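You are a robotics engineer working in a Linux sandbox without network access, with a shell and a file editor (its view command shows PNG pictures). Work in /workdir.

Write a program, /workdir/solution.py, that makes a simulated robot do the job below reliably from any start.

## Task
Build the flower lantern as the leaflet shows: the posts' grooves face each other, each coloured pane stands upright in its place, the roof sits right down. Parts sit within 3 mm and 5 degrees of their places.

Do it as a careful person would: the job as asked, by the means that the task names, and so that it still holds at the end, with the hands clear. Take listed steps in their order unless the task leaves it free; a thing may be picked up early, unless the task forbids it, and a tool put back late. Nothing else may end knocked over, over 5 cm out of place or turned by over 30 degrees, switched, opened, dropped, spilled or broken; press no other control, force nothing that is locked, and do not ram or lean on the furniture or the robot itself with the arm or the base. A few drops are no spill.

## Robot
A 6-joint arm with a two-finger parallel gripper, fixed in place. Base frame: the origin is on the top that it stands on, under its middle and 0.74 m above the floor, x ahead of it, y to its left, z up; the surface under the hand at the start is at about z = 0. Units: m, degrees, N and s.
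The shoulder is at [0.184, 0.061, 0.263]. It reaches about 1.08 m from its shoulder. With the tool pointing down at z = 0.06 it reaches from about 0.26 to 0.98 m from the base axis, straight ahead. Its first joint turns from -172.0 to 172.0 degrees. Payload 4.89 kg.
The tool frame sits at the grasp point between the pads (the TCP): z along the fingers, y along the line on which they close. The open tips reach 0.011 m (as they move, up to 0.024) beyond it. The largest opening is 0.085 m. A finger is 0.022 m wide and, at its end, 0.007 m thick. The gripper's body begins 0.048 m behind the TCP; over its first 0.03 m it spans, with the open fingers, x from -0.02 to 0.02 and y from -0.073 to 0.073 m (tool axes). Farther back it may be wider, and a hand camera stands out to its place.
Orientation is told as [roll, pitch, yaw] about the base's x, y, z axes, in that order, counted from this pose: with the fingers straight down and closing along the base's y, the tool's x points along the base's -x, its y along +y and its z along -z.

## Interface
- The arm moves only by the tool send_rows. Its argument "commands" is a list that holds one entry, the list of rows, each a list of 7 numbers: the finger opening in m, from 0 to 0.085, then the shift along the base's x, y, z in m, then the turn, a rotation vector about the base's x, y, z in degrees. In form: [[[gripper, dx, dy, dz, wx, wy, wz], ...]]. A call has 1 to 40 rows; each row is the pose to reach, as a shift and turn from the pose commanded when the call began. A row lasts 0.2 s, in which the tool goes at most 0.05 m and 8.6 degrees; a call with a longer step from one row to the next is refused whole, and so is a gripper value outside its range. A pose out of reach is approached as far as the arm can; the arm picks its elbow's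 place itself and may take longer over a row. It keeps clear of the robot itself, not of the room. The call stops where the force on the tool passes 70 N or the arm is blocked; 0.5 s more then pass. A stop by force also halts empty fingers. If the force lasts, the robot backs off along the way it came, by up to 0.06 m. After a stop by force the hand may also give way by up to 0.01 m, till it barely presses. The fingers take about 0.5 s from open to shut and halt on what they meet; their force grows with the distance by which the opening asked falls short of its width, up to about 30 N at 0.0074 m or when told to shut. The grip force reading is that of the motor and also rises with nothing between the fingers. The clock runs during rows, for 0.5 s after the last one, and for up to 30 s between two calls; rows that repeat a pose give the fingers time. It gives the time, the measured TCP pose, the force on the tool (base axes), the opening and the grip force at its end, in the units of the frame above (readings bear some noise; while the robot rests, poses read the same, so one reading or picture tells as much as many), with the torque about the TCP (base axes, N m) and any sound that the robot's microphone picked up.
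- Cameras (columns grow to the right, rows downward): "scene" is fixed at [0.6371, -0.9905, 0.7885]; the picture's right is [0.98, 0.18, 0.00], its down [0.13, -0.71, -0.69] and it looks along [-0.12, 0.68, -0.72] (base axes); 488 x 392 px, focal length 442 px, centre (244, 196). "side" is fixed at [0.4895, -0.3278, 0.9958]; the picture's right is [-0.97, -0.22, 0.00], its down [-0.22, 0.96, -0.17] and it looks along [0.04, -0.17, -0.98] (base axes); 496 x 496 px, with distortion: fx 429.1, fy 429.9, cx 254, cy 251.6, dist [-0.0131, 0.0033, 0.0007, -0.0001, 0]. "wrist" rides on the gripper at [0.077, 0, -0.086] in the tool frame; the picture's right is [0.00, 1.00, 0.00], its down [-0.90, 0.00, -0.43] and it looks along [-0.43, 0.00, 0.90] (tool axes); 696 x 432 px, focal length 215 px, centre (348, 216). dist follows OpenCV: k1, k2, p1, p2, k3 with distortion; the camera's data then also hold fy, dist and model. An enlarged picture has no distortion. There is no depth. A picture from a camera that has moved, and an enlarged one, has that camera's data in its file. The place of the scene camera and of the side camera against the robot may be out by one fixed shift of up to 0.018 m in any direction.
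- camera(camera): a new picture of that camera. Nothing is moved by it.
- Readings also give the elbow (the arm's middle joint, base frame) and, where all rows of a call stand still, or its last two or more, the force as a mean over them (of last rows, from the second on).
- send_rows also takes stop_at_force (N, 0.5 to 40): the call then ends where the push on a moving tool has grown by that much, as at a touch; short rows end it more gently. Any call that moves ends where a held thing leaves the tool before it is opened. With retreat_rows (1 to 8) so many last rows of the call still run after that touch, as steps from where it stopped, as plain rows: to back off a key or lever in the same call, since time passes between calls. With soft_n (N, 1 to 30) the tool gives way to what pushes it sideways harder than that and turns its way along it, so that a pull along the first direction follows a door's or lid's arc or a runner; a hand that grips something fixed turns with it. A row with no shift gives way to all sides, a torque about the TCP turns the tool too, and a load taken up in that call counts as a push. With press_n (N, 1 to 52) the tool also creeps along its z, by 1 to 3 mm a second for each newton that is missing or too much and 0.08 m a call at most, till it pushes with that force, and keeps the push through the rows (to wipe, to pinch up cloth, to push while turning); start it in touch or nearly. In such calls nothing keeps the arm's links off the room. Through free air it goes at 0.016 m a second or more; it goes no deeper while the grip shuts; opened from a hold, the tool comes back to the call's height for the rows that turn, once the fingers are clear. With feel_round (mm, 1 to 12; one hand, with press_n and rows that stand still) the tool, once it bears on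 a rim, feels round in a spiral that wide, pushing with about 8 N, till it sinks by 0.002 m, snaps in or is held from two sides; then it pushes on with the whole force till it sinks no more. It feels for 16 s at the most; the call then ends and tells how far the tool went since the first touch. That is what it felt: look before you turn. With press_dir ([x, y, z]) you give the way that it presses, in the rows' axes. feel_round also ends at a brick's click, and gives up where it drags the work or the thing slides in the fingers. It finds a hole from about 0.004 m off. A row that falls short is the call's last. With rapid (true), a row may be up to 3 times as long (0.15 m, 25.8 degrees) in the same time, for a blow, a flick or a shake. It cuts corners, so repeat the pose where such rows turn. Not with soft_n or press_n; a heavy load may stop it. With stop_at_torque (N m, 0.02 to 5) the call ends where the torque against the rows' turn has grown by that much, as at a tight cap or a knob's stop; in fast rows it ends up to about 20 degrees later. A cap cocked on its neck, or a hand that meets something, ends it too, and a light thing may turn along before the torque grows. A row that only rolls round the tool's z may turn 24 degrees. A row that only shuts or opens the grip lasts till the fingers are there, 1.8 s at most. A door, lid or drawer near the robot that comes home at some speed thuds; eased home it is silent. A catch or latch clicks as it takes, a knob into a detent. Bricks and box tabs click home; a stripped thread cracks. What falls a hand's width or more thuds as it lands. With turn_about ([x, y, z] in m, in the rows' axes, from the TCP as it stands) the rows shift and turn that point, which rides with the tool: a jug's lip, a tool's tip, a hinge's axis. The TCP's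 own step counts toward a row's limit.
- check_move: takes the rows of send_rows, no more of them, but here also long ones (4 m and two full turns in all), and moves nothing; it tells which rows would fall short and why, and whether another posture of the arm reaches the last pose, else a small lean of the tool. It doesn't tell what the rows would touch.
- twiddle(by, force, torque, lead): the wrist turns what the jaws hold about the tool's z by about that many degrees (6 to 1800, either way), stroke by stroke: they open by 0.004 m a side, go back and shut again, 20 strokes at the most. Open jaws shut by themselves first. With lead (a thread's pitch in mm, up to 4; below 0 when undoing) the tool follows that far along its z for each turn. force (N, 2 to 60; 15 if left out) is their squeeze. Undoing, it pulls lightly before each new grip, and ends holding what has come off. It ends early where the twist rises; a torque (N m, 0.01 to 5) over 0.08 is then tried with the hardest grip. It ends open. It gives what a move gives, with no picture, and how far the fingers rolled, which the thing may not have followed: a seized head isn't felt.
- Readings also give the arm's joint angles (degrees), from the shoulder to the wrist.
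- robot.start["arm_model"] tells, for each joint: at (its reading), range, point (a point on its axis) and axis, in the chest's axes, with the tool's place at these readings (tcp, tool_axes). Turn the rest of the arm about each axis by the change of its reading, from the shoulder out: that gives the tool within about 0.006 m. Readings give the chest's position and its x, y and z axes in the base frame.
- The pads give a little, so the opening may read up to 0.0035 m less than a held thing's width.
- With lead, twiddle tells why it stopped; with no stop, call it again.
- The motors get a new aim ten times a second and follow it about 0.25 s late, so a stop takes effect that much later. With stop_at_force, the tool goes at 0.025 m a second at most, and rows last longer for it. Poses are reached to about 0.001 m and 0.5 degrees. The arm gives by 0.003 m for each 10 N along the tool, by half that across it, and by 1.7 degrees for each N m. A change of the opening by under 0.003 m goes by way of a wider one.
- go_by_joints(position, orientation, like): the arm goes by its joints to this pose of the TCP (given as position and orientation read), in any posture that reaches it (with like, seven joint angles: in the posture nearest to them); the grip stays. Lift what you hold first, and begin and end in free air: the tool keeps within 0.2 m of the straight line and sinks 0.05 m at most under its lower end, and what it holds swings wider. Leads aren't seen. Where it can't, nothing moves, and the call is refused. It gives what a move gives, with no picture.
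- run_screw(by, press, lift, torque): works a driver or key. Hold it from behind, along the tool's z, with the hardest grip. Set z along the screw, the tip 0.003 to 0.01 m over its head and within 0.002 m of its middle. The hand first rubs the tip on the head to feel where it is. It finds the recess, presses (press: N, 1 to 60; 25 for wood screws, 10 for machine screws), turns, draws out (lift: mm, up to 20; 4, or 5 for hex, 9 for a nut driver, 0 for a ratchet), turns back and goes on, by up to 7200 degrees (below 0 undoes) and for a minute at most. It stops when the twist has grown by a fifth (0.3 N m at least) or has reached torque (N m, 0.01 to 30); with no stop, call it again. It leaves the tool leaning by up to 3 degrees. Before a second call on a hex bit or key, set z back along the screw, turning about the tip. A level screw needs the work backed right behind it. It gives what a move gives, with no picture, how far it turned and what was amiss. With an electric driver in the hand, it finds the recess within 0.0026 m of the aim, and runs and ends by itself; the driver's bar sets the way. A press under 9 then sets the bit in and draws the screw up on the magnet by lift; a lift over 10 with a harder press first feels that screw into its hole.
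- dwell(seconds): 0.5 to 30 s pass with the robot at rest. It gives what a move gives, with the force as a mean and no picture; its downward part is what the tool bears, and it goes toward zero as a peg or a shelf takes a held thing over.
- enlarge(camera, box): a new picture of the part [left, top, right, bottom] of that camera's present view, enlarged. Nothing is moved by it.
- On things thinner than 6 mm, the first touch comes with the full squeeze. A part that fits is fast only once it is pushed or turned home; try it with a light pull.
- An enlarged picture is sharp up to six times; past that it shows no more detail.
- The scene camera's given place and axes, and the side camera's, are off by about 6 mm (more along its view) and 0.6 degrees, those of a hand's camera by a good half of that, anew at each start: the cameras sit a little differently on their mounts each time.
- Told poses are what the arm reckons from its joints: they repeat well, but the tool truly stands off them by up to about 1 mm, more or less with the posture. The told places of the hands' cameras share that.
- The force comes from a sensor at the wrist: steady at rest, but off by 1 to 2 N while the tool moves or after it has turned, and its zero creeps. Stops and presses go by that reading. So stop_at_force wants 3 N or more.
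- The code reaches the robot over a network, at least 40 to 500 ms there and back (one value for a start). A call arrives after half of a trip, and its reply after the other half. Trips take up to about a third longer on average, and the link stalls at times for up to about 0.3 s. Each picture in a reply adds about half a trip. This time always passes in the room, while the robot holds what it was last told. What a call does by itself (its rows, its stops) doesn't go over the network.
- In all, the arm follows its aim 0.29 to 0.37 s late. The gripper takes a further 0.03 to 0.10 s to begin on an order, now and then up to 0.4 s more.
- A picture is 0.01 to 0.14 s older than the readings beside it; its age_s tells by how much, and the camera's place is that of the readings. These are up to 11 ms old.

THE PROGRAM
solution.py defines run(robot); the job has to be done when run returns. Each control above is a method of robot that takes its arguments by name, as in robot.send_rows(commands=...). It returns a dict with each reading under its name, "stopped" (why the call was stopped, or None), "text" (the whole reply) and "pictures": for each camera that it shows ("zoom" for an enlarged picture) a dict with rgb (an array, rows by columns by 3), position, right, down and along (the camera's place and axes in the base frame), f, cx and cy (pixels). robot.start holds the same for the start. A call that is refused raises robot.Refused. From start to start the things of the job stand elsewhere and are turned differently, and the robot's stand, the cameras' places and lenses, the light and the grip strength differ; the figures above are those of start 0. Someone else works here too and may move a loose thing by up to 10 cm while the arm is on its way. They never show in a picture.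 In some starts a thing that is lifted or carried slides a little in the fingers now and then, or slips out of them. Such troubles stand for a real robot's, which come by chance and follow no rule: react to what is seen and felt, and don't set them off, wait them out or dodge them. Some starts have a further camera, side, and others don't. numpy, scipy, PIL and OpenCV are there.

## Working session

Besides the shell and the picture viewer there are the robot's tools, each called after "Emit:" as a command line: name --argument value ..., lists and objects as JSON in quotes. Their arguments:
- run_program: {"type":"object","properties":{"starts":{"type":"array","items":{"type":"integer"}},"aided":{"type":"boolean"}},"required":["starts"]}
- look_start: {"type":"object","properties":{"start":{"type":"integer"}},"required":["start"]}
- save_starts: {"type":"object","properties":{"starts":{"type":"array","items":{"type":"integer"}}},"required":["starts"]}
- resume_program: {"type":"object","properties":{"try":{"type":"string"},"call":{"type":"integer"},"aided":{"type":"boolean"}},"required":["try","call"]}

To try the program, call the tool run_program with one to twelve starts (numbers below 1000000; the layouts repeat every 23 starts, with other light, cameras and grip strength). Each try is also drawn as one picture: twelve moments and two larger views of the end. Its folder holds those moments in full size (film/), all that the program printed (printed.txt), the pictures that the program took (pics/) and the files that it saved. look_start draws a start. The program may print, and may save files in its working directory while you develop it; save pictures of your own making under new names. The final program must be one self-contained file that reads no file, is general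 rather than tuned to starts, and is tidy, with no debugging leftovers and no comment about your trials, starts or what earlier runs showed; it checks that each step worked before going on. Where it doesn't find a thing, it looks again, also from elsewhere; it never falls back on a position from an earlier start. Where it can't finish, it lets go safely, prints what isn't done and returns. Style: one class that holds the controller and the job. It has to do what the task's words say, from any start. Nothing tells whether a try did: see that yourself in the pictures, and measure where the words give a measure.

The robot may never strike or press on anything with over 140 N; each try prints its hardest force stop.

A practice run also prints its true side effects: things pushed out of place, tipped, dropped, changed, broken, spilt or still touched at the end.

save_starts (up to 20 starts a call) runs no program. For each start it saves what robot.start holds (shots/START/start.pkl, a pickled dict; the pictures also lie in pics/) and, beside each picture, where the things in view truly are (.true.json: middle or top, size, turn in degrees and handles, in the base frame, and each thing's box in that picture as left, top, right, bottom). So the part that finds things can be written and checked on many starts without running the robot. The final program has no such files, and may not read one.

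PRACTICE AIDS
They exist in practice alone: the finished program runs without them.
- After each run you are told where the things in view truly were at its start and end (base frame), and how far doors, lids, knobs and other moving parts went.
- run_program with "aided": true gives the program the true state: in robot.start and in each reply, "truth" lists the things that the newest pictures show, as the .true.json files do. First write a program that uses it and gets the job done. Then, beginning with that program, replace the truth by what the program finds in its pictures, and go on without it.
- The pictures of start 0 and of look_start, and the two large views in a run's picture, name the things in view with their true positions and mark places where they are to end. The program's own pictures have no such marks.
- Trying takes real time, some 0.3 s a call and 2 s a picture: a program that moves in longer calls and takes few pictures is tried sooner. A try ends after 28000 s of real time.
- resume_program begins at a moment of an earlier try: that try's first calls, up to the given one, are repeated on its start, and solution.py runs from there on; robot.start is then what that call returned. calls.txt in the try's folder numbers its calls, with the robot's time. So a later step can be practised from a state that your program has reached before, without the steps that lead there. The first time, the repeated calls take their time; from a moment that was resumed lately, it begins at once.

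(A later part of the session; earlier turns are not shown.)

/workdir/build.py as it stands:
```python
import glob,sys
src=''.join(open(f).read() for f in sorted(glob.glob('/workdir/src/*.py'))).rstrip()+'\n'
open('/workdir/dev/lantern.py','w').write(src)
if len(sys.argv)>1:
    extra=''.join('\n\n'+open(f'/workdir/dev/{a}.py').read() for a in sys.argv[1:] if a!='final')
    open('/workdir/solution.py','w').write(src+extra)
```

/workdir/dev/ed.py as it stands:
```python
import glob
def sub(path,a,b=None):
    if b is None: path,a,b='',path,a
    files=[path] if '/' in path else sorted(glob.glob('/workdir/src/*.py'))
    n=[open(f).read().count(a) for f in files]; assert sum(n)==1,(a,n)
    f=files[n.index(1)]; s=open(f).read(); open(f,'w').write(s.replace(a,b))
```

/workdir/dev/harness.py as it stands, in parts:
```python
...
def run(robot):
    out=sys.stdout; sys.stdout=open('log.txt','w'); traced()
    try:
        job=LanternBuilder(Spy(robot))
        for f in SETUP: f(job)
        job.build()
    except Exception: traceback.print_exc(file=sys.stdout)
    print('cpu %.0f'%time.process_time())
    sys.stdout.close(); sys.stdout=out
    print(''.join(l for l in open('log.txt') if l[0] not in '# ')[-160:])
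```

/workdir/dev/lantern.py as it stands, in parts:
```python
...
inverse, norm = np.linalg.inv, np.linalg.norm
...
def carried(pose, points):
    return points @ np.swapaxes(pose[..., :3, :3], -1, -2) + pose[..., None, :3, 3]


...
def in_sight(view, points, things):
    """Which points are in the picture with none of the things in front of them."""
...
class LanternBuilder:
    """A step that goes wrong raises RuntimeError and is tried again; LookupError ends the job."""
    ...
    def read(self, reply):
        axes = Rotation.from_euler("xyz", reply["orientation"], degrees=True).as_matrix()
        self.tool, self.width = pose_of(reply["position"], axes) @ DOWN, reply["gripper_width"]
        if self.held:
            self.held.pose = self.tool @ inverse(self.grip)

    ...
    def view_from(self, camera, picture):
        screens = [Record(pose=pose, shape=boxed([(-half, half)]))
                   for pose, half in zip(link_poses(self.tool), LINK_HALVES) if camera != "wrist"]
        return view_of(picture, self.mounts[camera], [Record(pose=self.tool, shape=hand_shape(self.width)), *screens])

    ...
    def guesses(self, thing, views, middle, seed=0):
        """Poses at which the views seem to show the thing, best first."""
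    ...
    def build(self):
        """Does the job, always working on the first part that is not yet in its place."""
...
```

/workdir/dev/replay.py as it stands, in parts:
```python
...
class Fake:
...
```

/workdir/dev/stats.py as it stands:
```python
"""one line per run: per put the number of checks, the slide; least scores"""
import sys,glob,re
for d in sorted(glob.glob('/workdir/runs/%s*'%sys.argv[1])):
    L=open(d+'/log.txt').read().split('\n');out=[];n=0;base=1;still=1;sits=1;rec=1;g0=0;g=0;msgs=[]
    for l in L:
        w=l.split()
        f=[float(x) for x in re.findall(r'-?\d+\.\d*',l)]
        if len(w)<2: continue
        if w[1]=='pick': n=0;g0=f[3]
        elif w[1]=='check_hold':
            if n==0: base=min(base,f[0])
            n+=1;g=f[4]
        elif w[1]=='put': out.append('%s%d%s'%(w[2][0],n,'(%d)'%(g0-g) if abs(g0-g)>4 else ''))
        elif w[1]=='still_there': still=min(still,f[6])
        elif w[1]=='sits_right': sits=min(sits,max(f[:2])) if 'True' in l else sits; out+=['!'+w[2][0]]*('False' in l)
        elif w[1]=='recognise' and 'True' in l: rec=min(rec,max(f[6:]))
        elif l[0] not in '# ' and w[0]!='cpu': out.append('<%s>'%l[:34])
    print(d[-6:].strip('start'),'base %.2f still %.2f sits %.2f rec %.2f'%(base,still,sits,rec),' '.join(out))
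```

Emit:
run_program --starts '[2009,2010,2011,2014,2017]'

```text
start 2009: the program ran to its end; ended at 766 s after 868 calls; force stops 0; side effects: none; picture: runs/050_start2009/film.png
truly, at the start (base frame, m): lantern post middle [0.335, -0.252, 0.08], turned 45.0 degrees; lantern post middle [0.378, -0.294, 0.08], turned -45.0 degrees; lantern post middle [0.381, -0.206, 0.08], turned -135.0 degrees; lantern post middle [0.424, -0.248, 0.08], turned 135.0 degrees; pink flower pane middle [0.717, -0.492, 0.067], turned -45.0 degrees; yellow flower pane middle [0.639, -0.57, 0.067], turned -45.0 degrees; green flower pane middle [0.756, -0.453, 0.067], turned -45.0 degrees; blue flower pane middle [0.678, -0.531, 0.067], turned -45.0 degrees; battery candle middle [0.609, -0.635, 0.028], turned 95.0 degrees; lantern roof middle [0.517, -0.204, 0.038], turned -45.0 degrees
truly, at the end (base frame, m): lantern post middle [0.527, -0.451, 0.095], turned 44.0 degrees; lantern post middle [0.468, -0.389, 0.095], turned -46.0 degrees; lantern post middle [0.53, -0.329, 0.095], turned -136.0 degrees; lantern post middle [0.591, -0.391, 0.095], turned 134.0 degrees; pink flower pane middle [0.498, -0.42, 0.098], turned -46.0 degrees; yellow flower pane middle [0.559, -0.421, 0.098], turned -136.0 degrees; green flower pane middle [0.561, -0.36, 0.098], turned -46.0 degrees; blue flower pane middle [0.499, -0.359, 0.098], turned -136.0 degrees; battery candle middle [0.528, -0.39, 0.067], turned 93.0 degrees; lantern roof middle [0.517, -0.204, 0.038], turned -45.0 degrees; lantern base middle [0.529, -0.39, 0.029], turned -46.0 degrees; lantern work board middle [0.565, -0.354, 0.017], turned -45.0 degrees
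gain 4.0
Not done, because too many tries. Still to be fitted: pink pane, roof.
cpu 110

start 2010: the program ran to its end; ended at 601 s after 557 calls; force stops 0; side effects: none; picture: runs/050_start2010/film.png
truly, at the start (base frame, m): lantern post middle [0.3, -0.358, 0.08], turned 45.0 degrees; lantern post middle [0.342, -0.4, 0.08], turned -45.0 degrees; lantern post middle [0.346, -0.312, 0.08], turned -135.0 degrees; lantern post middle [0.388, -0.354, 0.08], turned 135.0 degrees; pink flower pane middle [0.682, -0.598, 0.067], turned -45.0 degrees; yellow flower pane middle [0.604, -0.676, 0.067], turned -45.0 degrees; green flower pane middle [0.721, -0.559, 0.067], turned -45.0 degrees; blue flower pane middle [0.643, -0.637, 0.067], turned -45.0 degrees; battery candle middle [0.63, -0.486, 0.033], turned 41.0 degrees; lantern roof middle [0.43, -0.263, 0.038], turned -33.0 degrees; lantern base middle [0.491, -0.499, 0.029], turned -45.0 degrees; lantern work board middle [0.53, -0.46, 0.017], turned -45.0 degrees; lantern leaflet middle [0.729, -0.259, 0.133], turned -44.0 degrees
truly, at the end (base frame, m): lantern post middle [0.505, -0.531, 0.095], turned 62.0 degrees; lantern post middle [0.43, -0.49, 0.095], turned -28.0 degrees; lantern post middle [0.47, -0.415, 0.095], turned -118.0 degrees; lantern post middle [0.547, -0.455, 0.095], turned 152.0 degrees; pink flower pane middle [0.682, -0.598, 0.067], turned -45.0 degrees; yellow flower pane middle [0.604, -0.676, 0.067], turned -45.0 degrees; green flower pane middle [0.514, -0.477, 0.072], turned 37.0 degrees; blue flower pane middle [0.643, -0.637, 0.067], turned -45.0 degrees; battery candle middle [0.487, -0.474, 0.067], turned 54.0 degrees; lantern roof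 middle [0.43, -0.263, 0.038], turned -33.0 degrees; lantern base middle [0.488, -0.473, 0.029], turned -28.0 degrees; lantern work board middle [0.53, -0.46, 0.017], turned -45.0 degrees; lantern leaflet middle [0.729, -0.259, 0.133], turned -44.0 degrees
gain 3.3
Not done, because too many tries. Still to be fitted: green pane, blue pane, yellow pane, pink pane, roof.
cpu 114

start 2011: the program ran to its end; ended at 561 s after 540 calls; force stops 0; side effects: none; picture: runs/050_start2011/film.png
truly, at the start (base frame, m): lantern post middle [0.3, -0.429, 0.08], turned 45.0 degrees; lantern post middle [0.342, -0.471, 0.08], turned -45.0 degrees; lantern post middle [0.346, -0.383, 0.08], turned -135.0 degrees; lantern post middle [0.388, -0.425, 0.08], turned 135.0 degrees; pink flower pane middle [0.682, -0.669, 0.067], turned -45.0 degrees; yellow flower pane middle [0.604, -0.747, 0.067], turned -45.0 degrees; green flower pane middle [0.721, -0.63, 0.067], turned -45.0 degrees; blue flower pane middle [0.643, -0.708, 0.067], turned -45.0 degrees; battery candle middle [0.613, -0.459, 0.033], turned -11.0 degrees; lantern roof middle [0.482, -0.381, 0.038], turned -45.0 degrees; lantern leaflet middle [0.705, -0.319, 0.133], turned -43.0 degrees
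truly, at the end (base frame, m): lantern post middle [0.491, -0.631, 0.095], turned 45.0 degrees; lantern post middle [0.43, -0.57, 0.095], turned -45.0 degrees; lantern post middle [0.491, -0.509, 0.095], turned -135.0 degrees; pink flower pane middle [0.46, -0.601, 0.098], turned -45.0 degrees; yellow flower pane middle [0.521, -0.601, 0.098], turned -135.0 degrees; green flower pane middle [0.521, -0.54, 0.098], turned -45.0 degrees; blue flower pane middle [0.46, -0.54, 0.098], turned -134.0 degrees; lantern roof middle [0.491, -0.57, 0.182], turned -45.0 degrees; lantern base middle [0.491, -0.57, 0.029], turned -45.0 degrees; lantern work board middle [0.53, -0.531, 0.017], turned -45.0 degrees
gain 3.3
The lantern is built.
cpu 83

start 2014: the program did not end by itself; ended at 571 s after 508 calls; force stops 0; side effects: none; picture: runs/050_start2014/film.png
truly, at the start (base frame, m): lantern post middle [0.371, -0.216, 0.08], turned 45.0 degrees; lantern post middle [0.413, -0.259, 0.08], turned -45.0 degrees; lantern post middle [0.416, -0.17, 0.08], turned -135.0 degrees; lantern post middle [0.459, -0.213, 0.08], turned 135.0 degrees; pink flower pane middle [0.752, -0.457, 0.067], turned -45.0 degrees; yellow flower pane middle [0.675, -0.535, 0.067], turned -45.0 degrees; green flower pane middle [0.791, -0.418, 0.067], turned -45.0 degrees; blue flower pane middle [0.713, -0.496, 0.067], turned -45.0 degrees; battery candle middle [0.621, -0.578, 0.028], turned -35.0 degrees; lantern roof middle [0.552, -0.169, 0.038], turned -45.0 degrees; lantern leaflet middle [0.775, -0.104, 0.133], turned -46.0 degrees
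truly, at the end (base frame, m): lantern post middle [0.562, -0.419, 0.095], turned 45.0 degrees; lantern post middle [0.501, -0.358, 0.095], turned -45.0 degrees; lantern post middle [0.562, -0.297, 0.095], turned -135.0 degrees; lantern post middle [0.622, -0.358, 0.095], turned 135.0 degrees; pink flower pane middle [0.531, -0.388, 0.098], turned -45.0 degrees; yellow flower pane middle [0.592, -0.388, 0.098], turned -134.0 degrees; green flower pane middle [0.592, -0.327, 0.098], turned -45.0 degrees; blue flower pane middle [0.531, -0.327, 0.098], turned -135.0 degrees; battery candle middle [0.562, -0.358, 0.067], turned -34.0 degrees; lantern roof middle [0.552, -0.169, 0.038], turned -45.0 degrees; lantern base middle [0.562, -0.358, 0.029], turned -45.0 degrees
gain 3.3

start 2017: the program ran to its end; ended at 934 s after 1103 calls; force stops 0; side effects: none; picture: runs/050_start2017/film.png
truly, at the start (base frame, m): lantern post middle [0.264, -0.393, 0.08], turned 45.0 degrees; lantern post middle [0.307, -0.436, 0.08], turned -45.0 degrees; lantern post middle [0.31, -0.347, 0.08], turned -135.0 degrees; lantern post middle [0.353, -0.39, 0.08], turned 135.0 degrees; pink flower pane middle [0.646, -0.634, 0.067], turned -45.0 degrees; yellow flower pane middle [0.568, -0.711, 0.067], turned -45.0 degrees; green flower pane middle [0.685, -0.595, 0.067], turned -45.0 degrees; blue flower pane middle [0.607, -0.672, 0.067], turned -45.0 degrees; battery candle middle [0.677, -0.53, 0.033], turned -64.0 degrees; lantern roof middle [0.446, -0.346, 0.038], turned -45.0 degrees
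truly, at the end (base frame, m): lantern post middle [0.458, -0.59, 0.095], turned 46.0 degrees; lantern post middle [0.396, -0.53, 0.095], turned -44.0 degrees; lantern post middle [0.456, -0.468, 0.095], turned -134.0 degrees; lantern post middle [0.518, -0.528, 0.095], turned 136.0 degrees; pink flower pane middle [0.647, -0.633, 0.067], turned -45.0 degrees; yellow flower pane middle [0.569, -0.711, 0.067], turned -45.0 degrees; green flower pane middle [0.487, -0.498, 0.098], turned -45.0 degrees; blue flower pane middle [0.612, -0.677, 0.064], turned -44.0 degrees; battery candle middle [0.456, -0.529, 0.067], turned -48.0 degrees; lantern roof middle [0.447, -0.345, 0.038], turned -45.0 degrees; lantern base middle [0.457, -0.529, 0.029], turned -44.0 degrees; lantern work board middle [0.495, -0.495, 0.017], turned -45.0 degrees; lantern leaflet middle [0.747, -0.355, 0.133], turned -47.0 degrees
gain 4.0
 into its place
blue pane: it does not go into its place
Not done, because too many tries. Still to be fitted: blue pane, yellow pane, pink pane, roof.
cpu 179
```

```bash
cd /workdir; cp dev/final_035.py solution.py; python dev/stats.py 050 | cut -c1-300
```

```text
2009 base 0.43 still 0.39 sits 0.48 rec 0.52 c2 p6 p6 p2 p2 g3 b2 !b !b y2 p3 !p !p p3 !p !p p3 !p !p p3 !p !p <Not done, because too many tries. >
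2010 base 0.57 still 0.56 sits 0.51 rec 0.42 c2 p2 p2 p2 p2 g7 !g !g <Not done, because too many tries. >
2011 base 0.60 still 0.68 sits 0.63 rec 0.64 c2 p2 p2 p2 p2 g2 b2 y2 p2 r2 <The lantern is built.>
2014 base 0.57 still 0.43 sits 0.67 rec 0.59 c2 p2 p2 p2 p2(8) g2(9) b2 y2 p2
2017 base 0.47 still 0.44 sits 0.51 rec 0.48 c2 !c <post: it does not go into its plac> p28 p2 p2 !p p2 p2 g8 !g <blue pane: it does not go into its> b22(20) <Not done, because too many tries. >
```

```bash
cd /workdir && ls -la runs/050_start2014; cat runs/050_start2014/printed.txt | tail; tail -8 runs/050_start2014/log.txt | cut -c1-200; tail -4 runs/050_start2014/calls.txt; du -sh runs/050_start20*/calls.pkl runs/049_start2014/calls.pkl; free -m; dmesg 2>/dev/null | tail -5; df -h /workdir /tmp | cat
```

```text
total 97592
drwxr-xr-x   4 agent agent     4096 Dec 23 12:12 .
drwxr-xr-x 182 agent agent     4096 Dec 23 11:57 ..
-rw-r--r--   1 agent agent 98441747 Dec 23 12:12 calls.pkl
-rw-r--r--   1 agent agent    10331 Jan  1  1970 calls.txt
drwxr-xr-x   2 agent agent     4096 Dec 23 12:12 film
-rw-r--r--   1 agent agent  1332455 Jan  1  1970 film.png
-rw-r--r--   1 agent agent     9194 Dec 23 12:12 log.txt
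drwxr-xr-x   2 agent agent    24576 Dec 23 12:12 pics
-rw-r--r--   1 agent agent        9 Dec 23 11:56 printed.txt
-rw-r--r--   1 agent agent    78930 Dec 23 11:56 solution.py
gain 3.3
#441 still_there pink pane [204.8  10.   67. ] [-0.1  0.   0.1] [0.57 0.8 ] 
#445 pick pink pane w 0.0028 grip [ -0.   0. -45.] [0. 0. 0.] 
#455 check_hold 0.57 0.70 grip [ -1.    0.6 -44.4] [ 0.2 -0.3  0.1] off [ -1.2   0.4 159.9] [-0.1 -0.4 -0.2] 
#466 check_hold 0.62 0.68 grip [ -1.1   0.5 -44.1] [ 0.2 -0.4  0.1] off [  0.1   0.  129.9] [-0.4 -0.  -0.1] 
   #470 stopped in row 5: the force on the tool changed by as much a [] [0.5329, -0.3885, 0.1432] 533.8
#472 put pink pane off [-0.   0.6  1.6] [-0.4 -0.1 -0.1] 
#480 sits_right pink pane True [0.69 0.69] off [ 0.  -0.2  0.7] [  0.   -0.  179.9] base [ -0.5 -54.8  43.1] [-0.1  0.   0. ] 
#492 recognise roof False [ -45.3 -423.    83.2] [ 87.7 -24.9   0.8] [0.16] 
505 569.9 s send_rows
506 570.0 s enlarge
507 570.3 s enlarge
508 570.6 s enlarge
146M	runs/050_start2009/calls.pkl
101M	runs/050_start2010/calls.pkl
105M	runs/050_start2011/calls.pkl
94M	runs/050_start2014/calls.pkl
217M	runs/050_start2017/calls.pkl
218M	runs/049_start2014/calls.pkl
               total        used        free      shared  buff/cache   available
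Mem:            3984         371        3488          13         384        3613
Swap:              0           0           0
Filesystem      Size  Used Avail Use% Mounted on
/dev/vda        252G   19G   63G  24% /
/dev/vda        252G   19G   63G  24% /
```

```bash
cd /workdir && cat > /tmp/mem.py <<'E'
import resource,sys,time
import replay as RP
from lantern import *
import lantern as L
job=LanternBuilder(RP.Fake('/workdir/runs/050_start2014',50))
try: job.build()
except RP.End: pass
c=job.robot.c; views=[]
for n in range(493,509):
    if c[n][0]=='send_rows': job.read(c[n][2])
    else: views.append(job.view_from(c[n][1]['camera'],c[n][2]['pictures']['zoom']))
job.robot.c=c=None
roof=[t for t in job.things if t.kind=='roof'][0]; roof.lost=True
print(resource.getrusage(0).ru_maxrss/1e3,flush=True); t=time.time()
resource.setrlimit(resource.RLIMIT_AS,(3600<<20,)*2)
g=job.guesses(roof,views,carried(job.board.pose,np.array([[-.045,-.423,.083]]))[0])
print(resource.getrusage(0).ru_maxrss/1e3,time.time()-t,[((inverse(job.board.pose)@p)[:3,3]*1e3).round() for p in g])
E
./p /tmp/mem.py 2>&1 | tail -3
cat > /tmp/e.py <<'E'
from ed import sub
sub('''    spots = spots.repeat((votes[0] >= min(3, len(views) - 1)) * (1 + votes[1] ** 2), axis=0)
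    return spots[sum(in_sight(view, spots + 0.005 * Z, others) for view in views) >= 2]
''','''    marked = np.nonzero(votes[0] >= min(3, len(views) - 1))[0][:30000]
    marked = marked[sum(in_sight(view, spots[marked] + 0.005 * Z, others) for view in views) >= 2]
    return spots[marked].repeat(1 + votes[1, marked] ** 2, axis=0)
''')
E
./p /tmp/e.py; python build.py; ./p /tmp/mem.py 2>&1 | tail -3
sed -i "s/print('cpu %.0f'%time.process_time())/print('cpu %.0f mem %.0f'%(time.process_time(),__import__('resource').getrusage(0).ru_maxrss\/1e3))/" dev/harness.py
grep -A4 "put pink" runs/050_start2009/log.txt | head -6 | cut -c1-200; awk '/pick green/,/guesses green/' runs/050_start2010/log.txt | cut -c1-200; grep -E "calibrate|recognise base|sits_right" runs/050_start2017/log.txt | cut -c1-200
```

```text
    enter = np.where(slope < 0, cut, 0).max(1, initial=0)
            ~~~~~~~~^^^^^^^^^^^^^^^^^^^
numpy._core._exceptions._ArrayMemoryError: Unable to allocate 1022. MiB for an array with shape (827221, 162) and data type float64
620.192
620.192 9.20341944694519 [array([ -41., -465.,  130.])]
#607 put pink pane off [-0.3  0.1  3.1] [ 0.2  0.3 -0.5] (4s)
#615 sits_right pink pane False [0.55 0.54] off [0.  0.3 5. ] [ -0.    0.  179.3] base [ -0.  -54.5  42.2] [-0.1  0.  -0.2] 
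#627 sits_right pink pane False [0.73 0.55] off [ 0.  -0.8 -3.4] [ -0.    0.  179.4] base [ -0.  -54.1  42.1] [-0.1  0.  -0.3] 
#639 recognise pink pane True [ -0.2 -95.1  92.1] [-0.1  0.  -1. ] [0.69] 
#639 plan_move pink pane cost 0.0 w 0.003 rooms [10. 10.] pick [  0.  -0. -46.] to base [ -0.  -43.   54.5] [ 0.  0. -0.] lean 0 
--
#304 pick green pane w 0.0029 grip [ -0.   0. -45.] [0. 0. 0.] 
#314 check_hold 0.59 0.42 grip [ -1.9   0.2 -39.8] [ 0.   0.1 -0.4] off [ -1.5  -0.3 164.6] [-0.2  0.1 -0.7] 
#325 check_hold 0.43 0.45 grip [ -2.5  -0.  -39.3] [-0.   0.2 -0.3] off [ -0.   -0.  129.7] [-0.2  0.2 -0.2] 
   #327 stopped in row 6: the force on the tool changed by as much a [] [0.5238, -0.4693, 0.256] 347.4
#336 check_hold 0.42 0.43 grip [ -2.4   0.  -38.7] [-0.   0.4 -0.4] off [  0.4  -0.2 120. ] [-0.2  0.4 -0.2] 
#348 check_hold 0.35 0.36 grip [ -2.3  -0.2 -38.6] [-0.   0.4 -0.4] off [  2.2  -0.2 129.2] [-0.2  0.4  0.2] 
   #350 stopped in row 7: the force on the tool changed by as much a [] [0.5252, -0.4698, 0.2547] 362.4
#359 check_hold 0.44 0.42 grip [  0.    0.2 -45.9] [-0.1  0.  -0.4] off [  4.3   0.5 111.4] [-0.4 -0.1  0.2] 
   #360 stopped in row 19: the force on the tool changed by as much  [] [0.5253, -0.4701, 0.2145] 370.1
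#372 check_hold 0.35 0.36 grip [ -0.2   0.2 -46.3] [-0.1  0.1 -0.3] off [  3.5  -2.8 129.8] [-0.  -0.  -2.2] 
   #375 stopped in row 10: the force on the tool changed by as much  [] [0.5195, -0.4614, 0.2297] 387.0
#384 check_hold 0.38 0.41 grip [ -0.3   0.1 -46.5] [-0.1  0.1 -0.3] off [ 0.2 -0.1 85.9] [-0.  -0.  -1.1] 
#387 put green pane off [-0.1 -0.1 -2. ] [ 0.1  0.3 -1.2] (10s)
#395 sits_right green pane False [0.08 0.08] off [-0.   0.2 -3.1] [ 0.   0.  -1.6] base [ -6.1 -52.9  43.5] [-0.1  0.   1.7] 
#407 sits_right green pane False [0.14 0.12] off [-0.   0.3  0.1] [ 3.9  0.1 -1.6] base [ -9.5 -51.   43.6] [-0.1  0.   1.3] 
#419 recognise green pane False [ -6.7  -9.4 102.3] [ 3.4  0.4 -0.7] [0.13] 
#435 guesses green pane 12 [  8.4 -28.4  61.6] [28.9 -0.  -9.7] | [  0.6 -24.6  56.9] [ 28.6 -10.1 -15.2] (8s)
#18 calibrate mount [ 0.   4.  -3.4] [ 0.6  0.1 -0. ] [3.4 4.4 2.8] [-0.7 -0.1  0.7] [-10.2 -10.2  19.4] [-0.6  0.4 -0. ] board [ 497.7 -493.5   -1.2] [  0.1  -0.  -45.2] 0.59 
#46 calibrate mount [ 0.5  0.8 -4.7] [ 0.5 -0.1  0.2] [-3.5  4.2  1.5] [-0.7  0.2  0.9] [-10.2  -5.2  18.6] [-0.4  0.5  0.3] board [ 496.5 -495.6   -1.3] [  0.1  -0.1 -45.5] 0.65 
#46 recognise base True [ -0.3 -55.   43.9] [-0.1  0.1 -0.1] [0.69] 
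#104 sits_right candle False [0.61 0.62] off [ 1.1 -2.   1.6] [ 0.   0.  15.1] base [ -0.4 -54.8  43.9] [-0.1  0.1 -0.1] 
#116 sits_right candle True [0.62 0.61] off [-0.1 -0.  -0.6] [ 0.  -0.  16.2] base [ -0.4 -54.9  44. ] [-0.1  0.1 -0.1] 
#480 sits_right post True [0.51 0.51] off [ 0.6  0.2 -0.5] [-0.   0.   1.2] base [ -0.8 -54.1  44.2] [-0.1  0.1 -0.1] 
#527 sits_right post False [0.61 0.61] off [-1.6  1.8  2.1] [-0.   0.  -0.1] base [ -1.  -53.5  43.9] [-0.1  0.1  0.1] 
#539 sits_right post True [0.55 0.55] off [-0.2 -0.3 -0.8] [ 0.   0.  -0.3] base [ -1.1 -53.4  43.9] [-0.1  0.1  0.1] 
#586 sits_right post True [0.54 0.54] off [-0.1  0.   0. ] [-0.  -0.   0.2] base [ -1.  -53.2  44. ] [-0.1  0.1 -0.1] 
#633 sits_right post True [0.56 0.56] off [ 0.  -0.1 -0.7] [ 0.  -0.  -0.1] base [ -0.9 -53.1  44.1] [-0.1  0.1 -0.3] 
#754 sits_right green pane False [0.57 0.62] off [-0.  -2.   2.8] [ 0.  -0.  -0.6] base [ -3.4 -49.2  43.9] [-0.1  0.1  0.6] 
#766 sits_right green pane True [0.53 0.53] off [-0.   0.  -0.4] [-0.  -0.  -0.6] base [ -3.5 -49.2  43.9] [-0.1  0.1  0.8] 
```

```bash
cd /workdir && ls && ls dev src runs | head -150 && wc -l src/*.py && cat build.py
```

```text
build.py
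dev
mont.py
p
pics
runs
shots
solution.py
src
start0
dev:
colours.py
core.py
dA.py
dB.py
data.py
dazzle.py
drops.py
ed.py
evfirst.py
evsearch.py
expo.py
final_028.py
final_033.py
final_035.py
first.py
glare.py
harness.py
holds.py
lantern.py
margins.py
meas.py
mkresume.py
mksearch.py
pics.py
recheck.py
replay.py
resume.py
s1.pkl
show.py
stats.py
stored.py
tune.py
world.py

runs:
003_start2
004_start2
005_start0
006_start0
007_start101
007_start102
007_start103
007_start104
007_start105
007_start106
007_start108
007_start109
007_start110
007_start111
007_start112
007_start113
008_start0
010_start276
010_start279
010_start282
010_start283
010_start284
010_start285
010_start286
010_start287
010_start290
010_start291
010_start295
010_start297
011_start299
011_start305
011_start311
011_start313
011_start314
011_start318
013_start283
013_start287
013_start313
013_start314
014_start322
014_start323
014_start324
014_start326
016_start322
016_start323
016_start324
016_start326
017_start322
018_start322
019_start326
020_start326
021_start326
022_start330
022_start331
022_start332
022_start333
022_start334
022_start335
022_start336
022_start337
022_start338
022_start339
022_start340
022_start341
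023_start330
024_start330
024_start342
024_start343
024_start344
024_start345
024_start346
024_start347
024_start348
024_start349
024_start350
024_start351
024_start352
025_start342
025_start343
025_start344
025_start348
026_start343
026_start345
026_start347
026_start352
027_start347
028_start353
028_start354
028_start355
028_start356
028_start357
028_start358
028_start359
028_start360
028_start361
028_start362
028_start363
028_start364
029_start365
029_start366
029_start367
029_start368
029_start369
029_start370
029_start371
029_start372
029_start373
029_start374
029_start375
029_start376
030_start373
031_start373
031_start377
031_start378
  133 src/10_geom.py
   92 src/20_shapes.py
  157 src/30_vision.py
  176 src/40_search.py
  160 src/50_arm.py
  645 src/60_job.py
 1363 total
import glob,sys
src=''.join(open(f).read() for f in sorted(glob.glob('/workdir/src/*.py'))).rstrip()+'\n'
open('/workdir/dev/lantern.py','w').write(src)
if len(sys.argv)>1:
    extra=''.join('\n\n'+open(f'/workdir/dev/{a}.py').read() for a in sys.argv[1:] if a!='final')
    open('/workdir/solution.py','w').write(src+extra)
```

```bash
cd /workdir && cat src/10_geom.py src/20_shapes.py src/30_vision.py
```

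```text
"""Builds the flower lantern: candle, four posts, four panes and the roof, in the leaflet's order.

Every thing has a small solid model whose edges are fitted to the hand camera's pictures. Grips are
chosen by testing a model of the hand against those solids. Poses are 4 x 4 matrices in the robot's
base frame; lengths are in metres, except in the drawings of the shapes, which are in millimetres.
"""
import contextlib
import itertools
from types import SimpleNamespace as Record

import cv2
import numpy as np
from scipy.spatial import ConvexHull
from scipy.spatial.transform import Rotation

MM = 0.001
X, Y, Z = np.eye(3)
inverse, norm = np.linalg.inv, np.linalg.norm


# ---------------------------------------------------------------- poses

def pose_of(position=(0, 0, 0), rotation=np.eye(3)):
    position, rotation = np.asarray(position, float), np.asarray(rotation, float)
    pose = np.zeros(np.broadcast_shapes(position.shape[:-1], rotation.shape[:-2]) + (4, 4))
    pose[..., :3, :3], pose[..., :3, 3], pose[..., 3, 3] = rotation, position, 1
    return pose


def shift(x=0.0, y=0.0, z=0.0):
    return pose_of((x, y, z))


def turn(vector):
    """The turn about a vector by as many degrees as it is long."""
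    return pose_of(rotation=Rotation.from_rotvec(vector, degrees=True).as_matrix())


def turn_between(first, second):
    return Rotation.from_matrix(second[..., :3, :3] @ first[:3, :3].T).as_rotvec(degrees=True)


def carried(pose, points):
    return points @ np.swapaxes(pose[..., :3, :3], -1, -2) + pose[..., None, :3, 3]


def unit(vectors):
    return vectors / np.maximum(norm(vectors, axis=-1, keepdims=True), 1e-12)


def levelled(pose, limit=1):
    """The pose, set straight if an axis is within so many degrees of the vertical, as on something flat."""
    axis = pose[:3, np.abs(pose[2, :3]).argmax()]
    tilt = np.degrees(np.cross(axis, Z)) * np.sign(axis[2])
    return pose_of(pose[:3, 3], (turn(tilt) @ pose)[:3, :3]) if norm(tilt) < limit else pose


def turns_of(count):
    return turn(np.arange(count)[:, None] * 360 / count * Z)


def tilts(*angles):
    return turn(np.outer(angles, X))


def most_like(poses, model):
    return poses[norm(turn_between(model, poses), axis=1).argmin()]


def doubt(x, y, z, roll, pitch, yaw):
    """Standard deviations of a pose, from millimetres and degrees."""
    return np.r_[np.multiply((x, y, z), MM), np.radians((roll, pitch, yaw))]


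DOWN = turn(180 * Y)


# ---------------------------------------------------------------- shapes

def block(xs, ys, zs):
    return np.array(list(itertools.product(xs, ys, zs)), float)


def tower(*levels):
    """Corners of a square solid, from (half width, height) pairs."""
    return np.vstack([block((-half, half), (-half, half), (z,)) for half, z in levels])


def drum(*levels, sides=32):
    """Corners of a round solid, from (radius, height) pairs."""
    angles = np.arange(sides) * 2 * np.pi / sides
    return np.vstack([np.c_[r * np.cos(angles), r * np.sin(angles), np.full(sides, z)] for r, z in levels])


def loop(corners, normal=Z):
    """A closed line on a face."""
    return [(a, b, normal) for a, b in zip(corners, np.roll(corners, 1, axis=0))]


def shape_of(solids, marks=(), plain=(), boxes=None, fewest=0, inset=4):
    """A model from convex solids, lines drawn on them and further solids whose edges hardly show.

    Each edge is sampled at no less than the fewest points. The thing's colour is read at the inset from
    the first solid's edges. For collisions each solid counts as its bounding box, unless boxes are given."""
    lines, walls = [], []
    for index, corners in enumerate([*solids, *plain]):
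        hull = ConvexHull(corners)
        walls.append(np.unique(hull.equations.round(5), axis=0) * [1, 1, 1, MM])
        if index >= len(solids):
            continue
        for face, others in enumerate(hull.neighbors):
            for other in others[others > face]:
                left, right = hull.equations[[face, other], :3]
                if left @ right < 0.9999:
                    a, b = corners[np.intersect1d(hull.simplices[face], hull.simplices[other])]
                    lines.append((a, b, left, right, len(corners) < 24, index == 0))
    lines += [(np.array(a, float), np.array(b, float), up, up, True, False) for a, b, up in marks]
    rows = []
    for a, b, left, right, sharp, main in lines:
        length = norm(b - a)
        count = max(round(np.sqrt(3 * length) if sharp and main or length > 20 else length / 3 + 0.3), fewest)
        rows += [[*(a + (b - a) * (k + 0.5) / count), *unit(b - a), *left, *right, sharp, main]
                 for k in range(count)]
    rows = np.array(rows).reshape(-1, 14)
    main = rows[:, 13] > 0
    inward = [*solids, *plain][0].mean(0) - rows[main, :3]
    bounds = np.array([[s.min(0), s.max(0)] for s in boxes or [*solids, *plain]]) * MM
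    return Record(points=rows[:, :3] * MM, along=rows[:, 3:6], left=rows[:, 6:9], right=rows[:, 9:12],
                  sharp=rows[:, 12] > 0, main=main, skin=(rows[main, :3] + np.clip(inward, -inset, inset)) * MM,
                  lines=np.array([line[:2] for line in lines]) * MM, walls=walls,
                  solids=[s * MM for s in [*solids, *plain]],
                  middles=bounds.mean(1), halves=(bounds[:, 1] - bounds[:, 0]) / 2)


def corners_of(*things):
    return np.vstack([carried(thing.pose, thing.shape.points) for thing in things])


def without(things, *some):
    return [thing for thing in things if not any(thing is other for other in some)]


def post_shape():
    """Grooves lie in the +x and +y faces; both ends are chamfered."""
    marks = []
    for face, lip in ((X, 1.8 * Y), (Y, 1.8 * X)):
        marks += [(8 * face + side - 65.5 * Z, 8 * face + side + 65.5 * Z, face) for side in (lip, -lip)]
        marks += [(3 * face - lip + 67.5 * end, 3 * face + lip + 67.5 * end, end) for end in (Z, -Z)]
    return shape_of([tower((6, -67.5), (8, -65.5), (8, 65.5), (6, 67.5))], marks)


def roof_shape():
    """A plate with a low pyramid and a knob on top, and four sockets underneath."""
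    marks = loop(tower((52, 0))[[0, 1, 3, 2]])
    for middle in tower((43, -15)):
        marks += loop(middle + tower((8.7, 0))[[0, 1, 3, 2]], -Z)
    steps = [tower((half, -15), (half, z)) for half, z in ((61, 0), (52, 8), (38, 16), (25, 23), (12.4, 44))]
    knob = drum((12.4, 27), (12.4, 40), (11.2, 42.8), (8.4, 44))
    return shape_of([steps[0], knob], marks, [tower((52, 0), (12, 24))], steps)


def boxed(boxes):
    """A rough model without edges, from pairs of opposite corners."""
    low, high = np.swapaxes(boxes, 0, 1)
    walls = [np.c_[np.r_[np.eye(3), -np.eye(3)], np.r_[-b, a] - MM] for a, b in boxes]
    return Record(middles=(low + high) / 2, halves=(high - low) / 2, walls=walls)


def finger_reach(opening):
    """How far the fingertips stand beyond the TCP; they swing forward as they shut."""
    return np.sqrt(0.05715 ** 2 - (opening / 2 - 0.005) ** 2) - 0.0325


def hand_shape(opening, slack=0.0):
    """Boxes round the hand, in the tool frame; the first four are the pads and their backs.

    With slack, they also cover each finger's opening by that much more."""
    h, t, s = opening / 2 / MM, finger_reach(opening) / MM, slack / MM
    boxes = []
    for half, inner, outer, back, front in ((11, h, h + 7.5, t - 38, t), (8, h + 7, h + 14, t - 45, t - 7),
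                                            (14, h, h + 33, t - 62, t - 42)):
        boxes += [((-half, inner, back), (half, outer + s, front)), ((-half, -outer - s, back), (half, -inner, front))]
    wide = 64 + 0.29 * (h + s)
    boxes += [((-20, -wide, -75 - 0.55 * h), (20, wide, -46)), ((-24, -44, -108), (24, 44, -72)),
              ((-40, -40, -190), (40, 40, -103)), ((-57, -18, -125), (-30, 18, -85)),
              ((38, -16, -132), (75, 16, -103)), ((64, -17, -122), (101, 17, -84))]
    return boxed(np.array(boxes) * MM)


# The board's frame: x from the posts' stand to the panes' rack, y toward the rail and the leaflet.
BOARD = shape_of([block((-299, 299), (-149, 149), (0, 9))], boxes=[block((-299, 299), (-149, 149), (-30, 9))])
FITTINGS = shape_of([block((155, 255), (-120, 85), (9, 31.5)), block((-259, -151), (-111.5, -3.5), (9, 31.5)),
                     block((-299, 299), (140, 148), (9, 32))])
TABLE = shape_of([block((-2000, 2000), (-2000, 2000), (-500, 0))])
WALL = shape_of([block((-2000, 2000), (380, 900), (0, 2000))])
LEAFLET = shape_of([block((-270, 300), (0, 335), (-200, 0))])
LEAFLET_PLACE = shift(0, 0.17, 0) @ turn(54 * X)
BASE = shape_of([tower((60.9, -24), (60.9, -1.4))], loop(drum((19.9, 5))) + loop(drum((23, 5))),
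                [tower((66, -34), (66, -22)), tower((60, -2), (60, 0))],
                [tower((half, -34), (half, z)) for half, z in ((66, -22), (61, 0), (23, 5))])
CANDLE = shape_of([drum((17.6, -15), (18.5, -14.6), (19, -13.7), (19, 13), (18.4, 14.3), (17.1, 14.8)),
                   drum((1.5, 15), (4.3, 20.5), (0.9, 32), sides=12)])
POST = post_shape()
PANE = shape_of([block((-39, 39), (-1.5, 1.5), (-54.5, 54.5))], inset=9)
HELD_PANE = shape_of([PANE.solids[0] / MM], fewest=18)  # seen edge on, its short edges tell the most
ROOF = roof_shape()

STAND_SOCKETS = [shift(x, y, 0.0795) for x in (-0.175, -0.235) for y in (-0.09, -0.025)]
RACK_SLOTS = [shift(0.205, y, 0.0665) for y in (-0.1, -0.045, 0.01, 0.065)]
FREE_SPOTS = [(0.06, 0.07, 0.009), (-0.02, 0.075, 0.009), (0.11, -0.1, 0.009), (-0.1, -0.23, 0), (0.06, -0.23, 0)]
SEARCH_AREAS = np.array([(0, -0.05, 0), (0, -0.3, 0), (-0.27, -0.1, 0), (0.27, -0.1, 0), (-0.3, 0.15, 0),
                         (0, 0.08, 0), (0.3, -0.33, 0), (-0.25, -0.33, 0), (0.33, 0.08, 0)])

# The leaflet's design, in the frame of the base's top.
CANDLE_PLACE = shift(z=0.015)
POST_PLACES = [turn(angle * Z) @ shift(-0.043, -0.043, 0.0515) for angle in (90, 180, 0, -90)]
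PANE_PLACES = {colour: turn(angle * Z) @ shift(0, 0.043, 0.0545)
               for colour, angle in (("green", 0), ("blue", 90), ("yellow", -90), ("pink", 180))}
ROOF_PLACE = shift(z=0.1253)

# Ranges of hue and saturation, and the least brightness, once the table is made grey.
COLOURS = dict(wood=(20, 37, 0.28, 0.85, 0.12), mat=(130, 170, 0.13, 0.5, 0.1), cream=(28, 70, 0.05, 0.29, 0.48),
               yellow=(39, 66, 0.3, 0.8, 0.25), blue=(190, 240, 0.08, 0.5, 0.25),
               pink=(322, 364, 0.12, 0.5, 0.3), green=(70, 112, 0.15, 0.5, 0.2))


# ---------------------------------------------------------------- fitting models to pictures

def mount_for(picture):
    """A camera's corrections: none yet for its pose, and the gains that make its dull colours grey.

    A dazzled camera shows edges only in the shade, and no true colours."""
    rgb = np.asarray(picture["rgb"], float).reshape(-1, 3)
    red, green, blue = rgb.T
    dull = rgb[(rgb.min(1) > 60) & (rgb.min(1) > 0.62 * rgb.max(1)) & (green ** 2 < 1.25 * red * blue)]
    return Record(pose=np.eye(4), gain=np.median(dull.mean(1, keepdims=True) / dull, 0) if len(dull) else 1.0,
                  dazzled=(rgb.max(1) > 250).mean() > 0.12)


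def told_pose(picture):
    axes = np.c_[picture["right"], picture["down"], picture["along"]]
    return pose_of(picture["position"], Rotation.from_matrix(axes).as_matrix())


def view_of(picture, mount, screens=()):
    """A picture with its camera. Screens, such as the hand, hide what is behind them."""
    return Record(rgb=cv2.GaussianBlur(np.float32(picture["rgb"] * mount.gain), (0, 0), 0.7),
                  blank=mount.dazzled & (cv2.erode(np.uint8(picture["rgb"]).min(2), np.ones((9, 9))) > 235),
                  told=told_pose(picture), mount=mount, f=picture["f"],
                  centre=np.array([picture["cx"], picture["cy"]]) - 0.5, screens=list(screens))


def in_colour(views):
    return [view for view in views if not view.mount.dazzled]


def eye_of(view):
    return view.told @ view.mount.pose


def project(view, points):
    eye = eye_of(view)
    local = (points - eye[:3, 3]) @ eye[:3, :3]
    return local[..., :2] / np.maximum(local[..., 2:], 0.005) * view.f + view.centre


def in_picture(view, pixels, margin=3):
    return ((pixels > margin) & (pixels < np.array(view.rgb.shape[1::-1]) - 1 - margin)).all(-1)


def pixels_at(image, pixels):
    flat = pixels.reshape(len(pixels), -1, 2).astype(np.float32)
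    values = cv2.remap(image, flat, None, cv2.INTER_LINEAR, borderMode=cv2.BORDER_REPLICATE)
    return values.reshape(pixels.shape[:-1] + image.shape[2:])


def in_sight(view, points, things):
    """Which points are in the picture with none of the things in front of them."""
    pixels = project(view, points)
    free = in_picture(view, pixels)
    column, row = np.int32(pixels[free]).T
    free[free] = ~view.blank[row, column]
    for thing in [*things, *view.screens]:
        back = inverse(thing.pose)
        eye = (back @ eye_of(view))[:3, 3]
        rays = carried(back, points[free]) - eye
        clear = np.ones(len(rays), bool)
        for walls in thing.shape.walls:
            slope = rays @ walls[:, :3].T + 1e-12
            cut = -(walls[:, :3] @ eye + walls[:, 3] + 0.4 * MM) / slope
            enter = np.where(slope < 0, cut, 0).max(1, initial=0)
            clear &= (enter <= 0) | (enter > np.where(slope > 0, cut, 1).min(1, initial=1))
        free[free] = clear
    return free


def outline(view, thing, things):
    """Points on those edges of a thing that show in a view, and the edges' directions."""
    shape = thing.shape
    sight = unit((inverse(thing.pose) @ eye_of(view))[:3, 3] - shape.points)
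    facing = np.sort([(sight * shape.left).sum(1), (sight * shape.right).sum(1)], axis=0)
    shows = (facing[0] <= 0) & (facing[1] > 0) | shape.sharp & (facing[0] > 0.12)
    points, along = carried(thing.pose, shape.points[shows]), shape.along[shows] @ thing.pose[:3, :3].T
    free = in_sight(view, points, things)
    return points[free], along[free]


def edges_near(view, pixels, across, reach, keep=6):
    """Offsets and strengths of the strongest edges that cross short lines through the pixels."""
    steps = np.arange(-np.ceil(reach.max()) - 2, np.ceil(reach.max()) + 3)
    sideways = np.array([-1.5, 0, 1.5])[:, None] * (across[:, ::-1] * [1, -1])[:, None, None]
    strips = pixels_at(view.rgb, (pixels[:, None] + steps[:, None] * across[:, None])[:, :, None] + sideways)
    profile = strips.mean(2)
    slope = norm(profile[:, 2:] - profile[:, :-2], axis=2) / 2
    skew = norm(strips[:, 2:-2, 2] - strips[:, 2:-2, 0], axis=2) / 3
    before, here, after = slope[:, :-2], slope[:, 1:-1], slope[:, 2:]
    offset = steps[2:-2] + 0.5 * (before - after) / np.minimum(before - 2 * here + after, -1e-6)
    peak = (here >= before) & (here > after) & (np.abs(steps[2:-2]) <= reach[:, None])
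    contrast = np.where(peak, np.maximum(here - 1.5 * skew, 0), 0)
    best = np.argsort(-contrast, axis=1)[:, :keep]
    contrast = np.take_along_axis(contrast, best, 1)
    return np.take_along_axis(offset * peak, best, 1), contrast ** 2 / (contrast ** 2 + 3.0 ** 2)


def freedom(things, spread, pivot=None):
    """Things that a fit may move together about a pivot, with the doubt of their pose in its axes."""
    return Record(things=things, spread=spread, pivot=things[0].pose if pivot is None else pivot,
                  poses=[thing.pose for thing in things], move=np.eye(4))


def edge_evidence(views, subjects, freedoms, things, span):
    """For each visible edge point: nearby image edges, and how its pixel moves with every freedom."""
    parts = []
    for view, thing in itertools.product(views, subjects):
        points, along = outline(view, thing, things)
        if len(points) == 0:
            continue
        eye, pixels = eye_of(view), project(view, points)
        across = unit(project(view, points + 1e-4 * along) - pixels)[:, ::-1] * [1, -1]
        scale = view.f / ((points - eye[:3, 3]) @ eye[:3, 2])
        pull = scale[:, None] * np.c_[across, -(across * (pixels - view.centre)).sum(1) / view.f] @ eye[:3, :3].T
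        slopes = []
        for free in freedoms:
            sign, pivot = any(thing is other for other in free.things), free.move @ free.pivot
            if free.things[0] is view.mount:
                sign, pivot = -1, eye
            twist = np.cross(points - pivot[:3, 3], pull)
            slopes.append(sign * np.c_[pull @ pivot[:3, :3], twist @ pivot[:3, :3]] * free.spread)
        slopes, blur = np.hstack(slopes), np.hypot(0.7, 0.25 * MM * scale)
        reach = np.minimum(span * norm(slopes, axis=1) + 3 * blur, 80)
        parts.append((slopes, blur, *edges_near(view, pixels, across, reach)))
    return [np.concatenate(column) for column in zip(*parts)]


def fit(views, subjects, freedoms, things, tries=40):
    """Moves the freedoms until the subjects' edges lie on edges of the pictures.

    Gives the share of the subjects' visible edge points that found one."""
    random, state = np.random.default_rng(0), np.zeros(6 * len(freedoms))
    for width, count in ((1.0, tries), (0.3, tries // 4 + 1), (0.05, 1)):
        evidence = edge_evidence(views, subjects, freedoms, things, 3 * width)
        if not evidence:
            return 0.0
        slopes, blur, offsets, strengths = evidence
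        steps = width * random.normal(size=(count, len(state))) * (np.arange(count) > 0)[:, None]
        for share in (0.5, 0.35, 0.25, 0.15, 0.1, 0.05, 0, 0, 0):
            loose = np.maximum(blur, share * width * norm(slopes, axis=1))
            misses = offsets - (steps @ slopes.T)[..., None]
            votes = strengths * np.exp(-0.5 * np.minimum((misses / loose[:, None]) ** 2, 50))
            trust = 1 / (votes.sum(2) + 0.15) / loose ** 2
            stiffness = (slopes.T * (votes.sum(2) * trust)[:, None]) @ slopes + 3 * np.eye(len(state))
            force = ((votes * misses).sum(2) * trust) @ slopes - 3 * (state + steps)
            steps = steps + np.linalg.solve(stiffness, force[..., None])[..., 0]
        best = np.argmax(votes.max(2).sum(1) - 1.5 * ((state + steps) ** 2).sum(1))
        state = state + steps[best]
        for free, change in zip(freedoms, state.reshape(-1, 6)):
            change = change * free.spread
            free.move = free.pivot @ shift(*change[:3]) @ turn(np.degrees(change[3:])) @ inverse(free.pivot)
            for thing, pose in zip(free.things, free.poses):
                thing.pose = free.move @ pose
    return votes[best].max(1).sum() / (len(slopes) + 5)
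```

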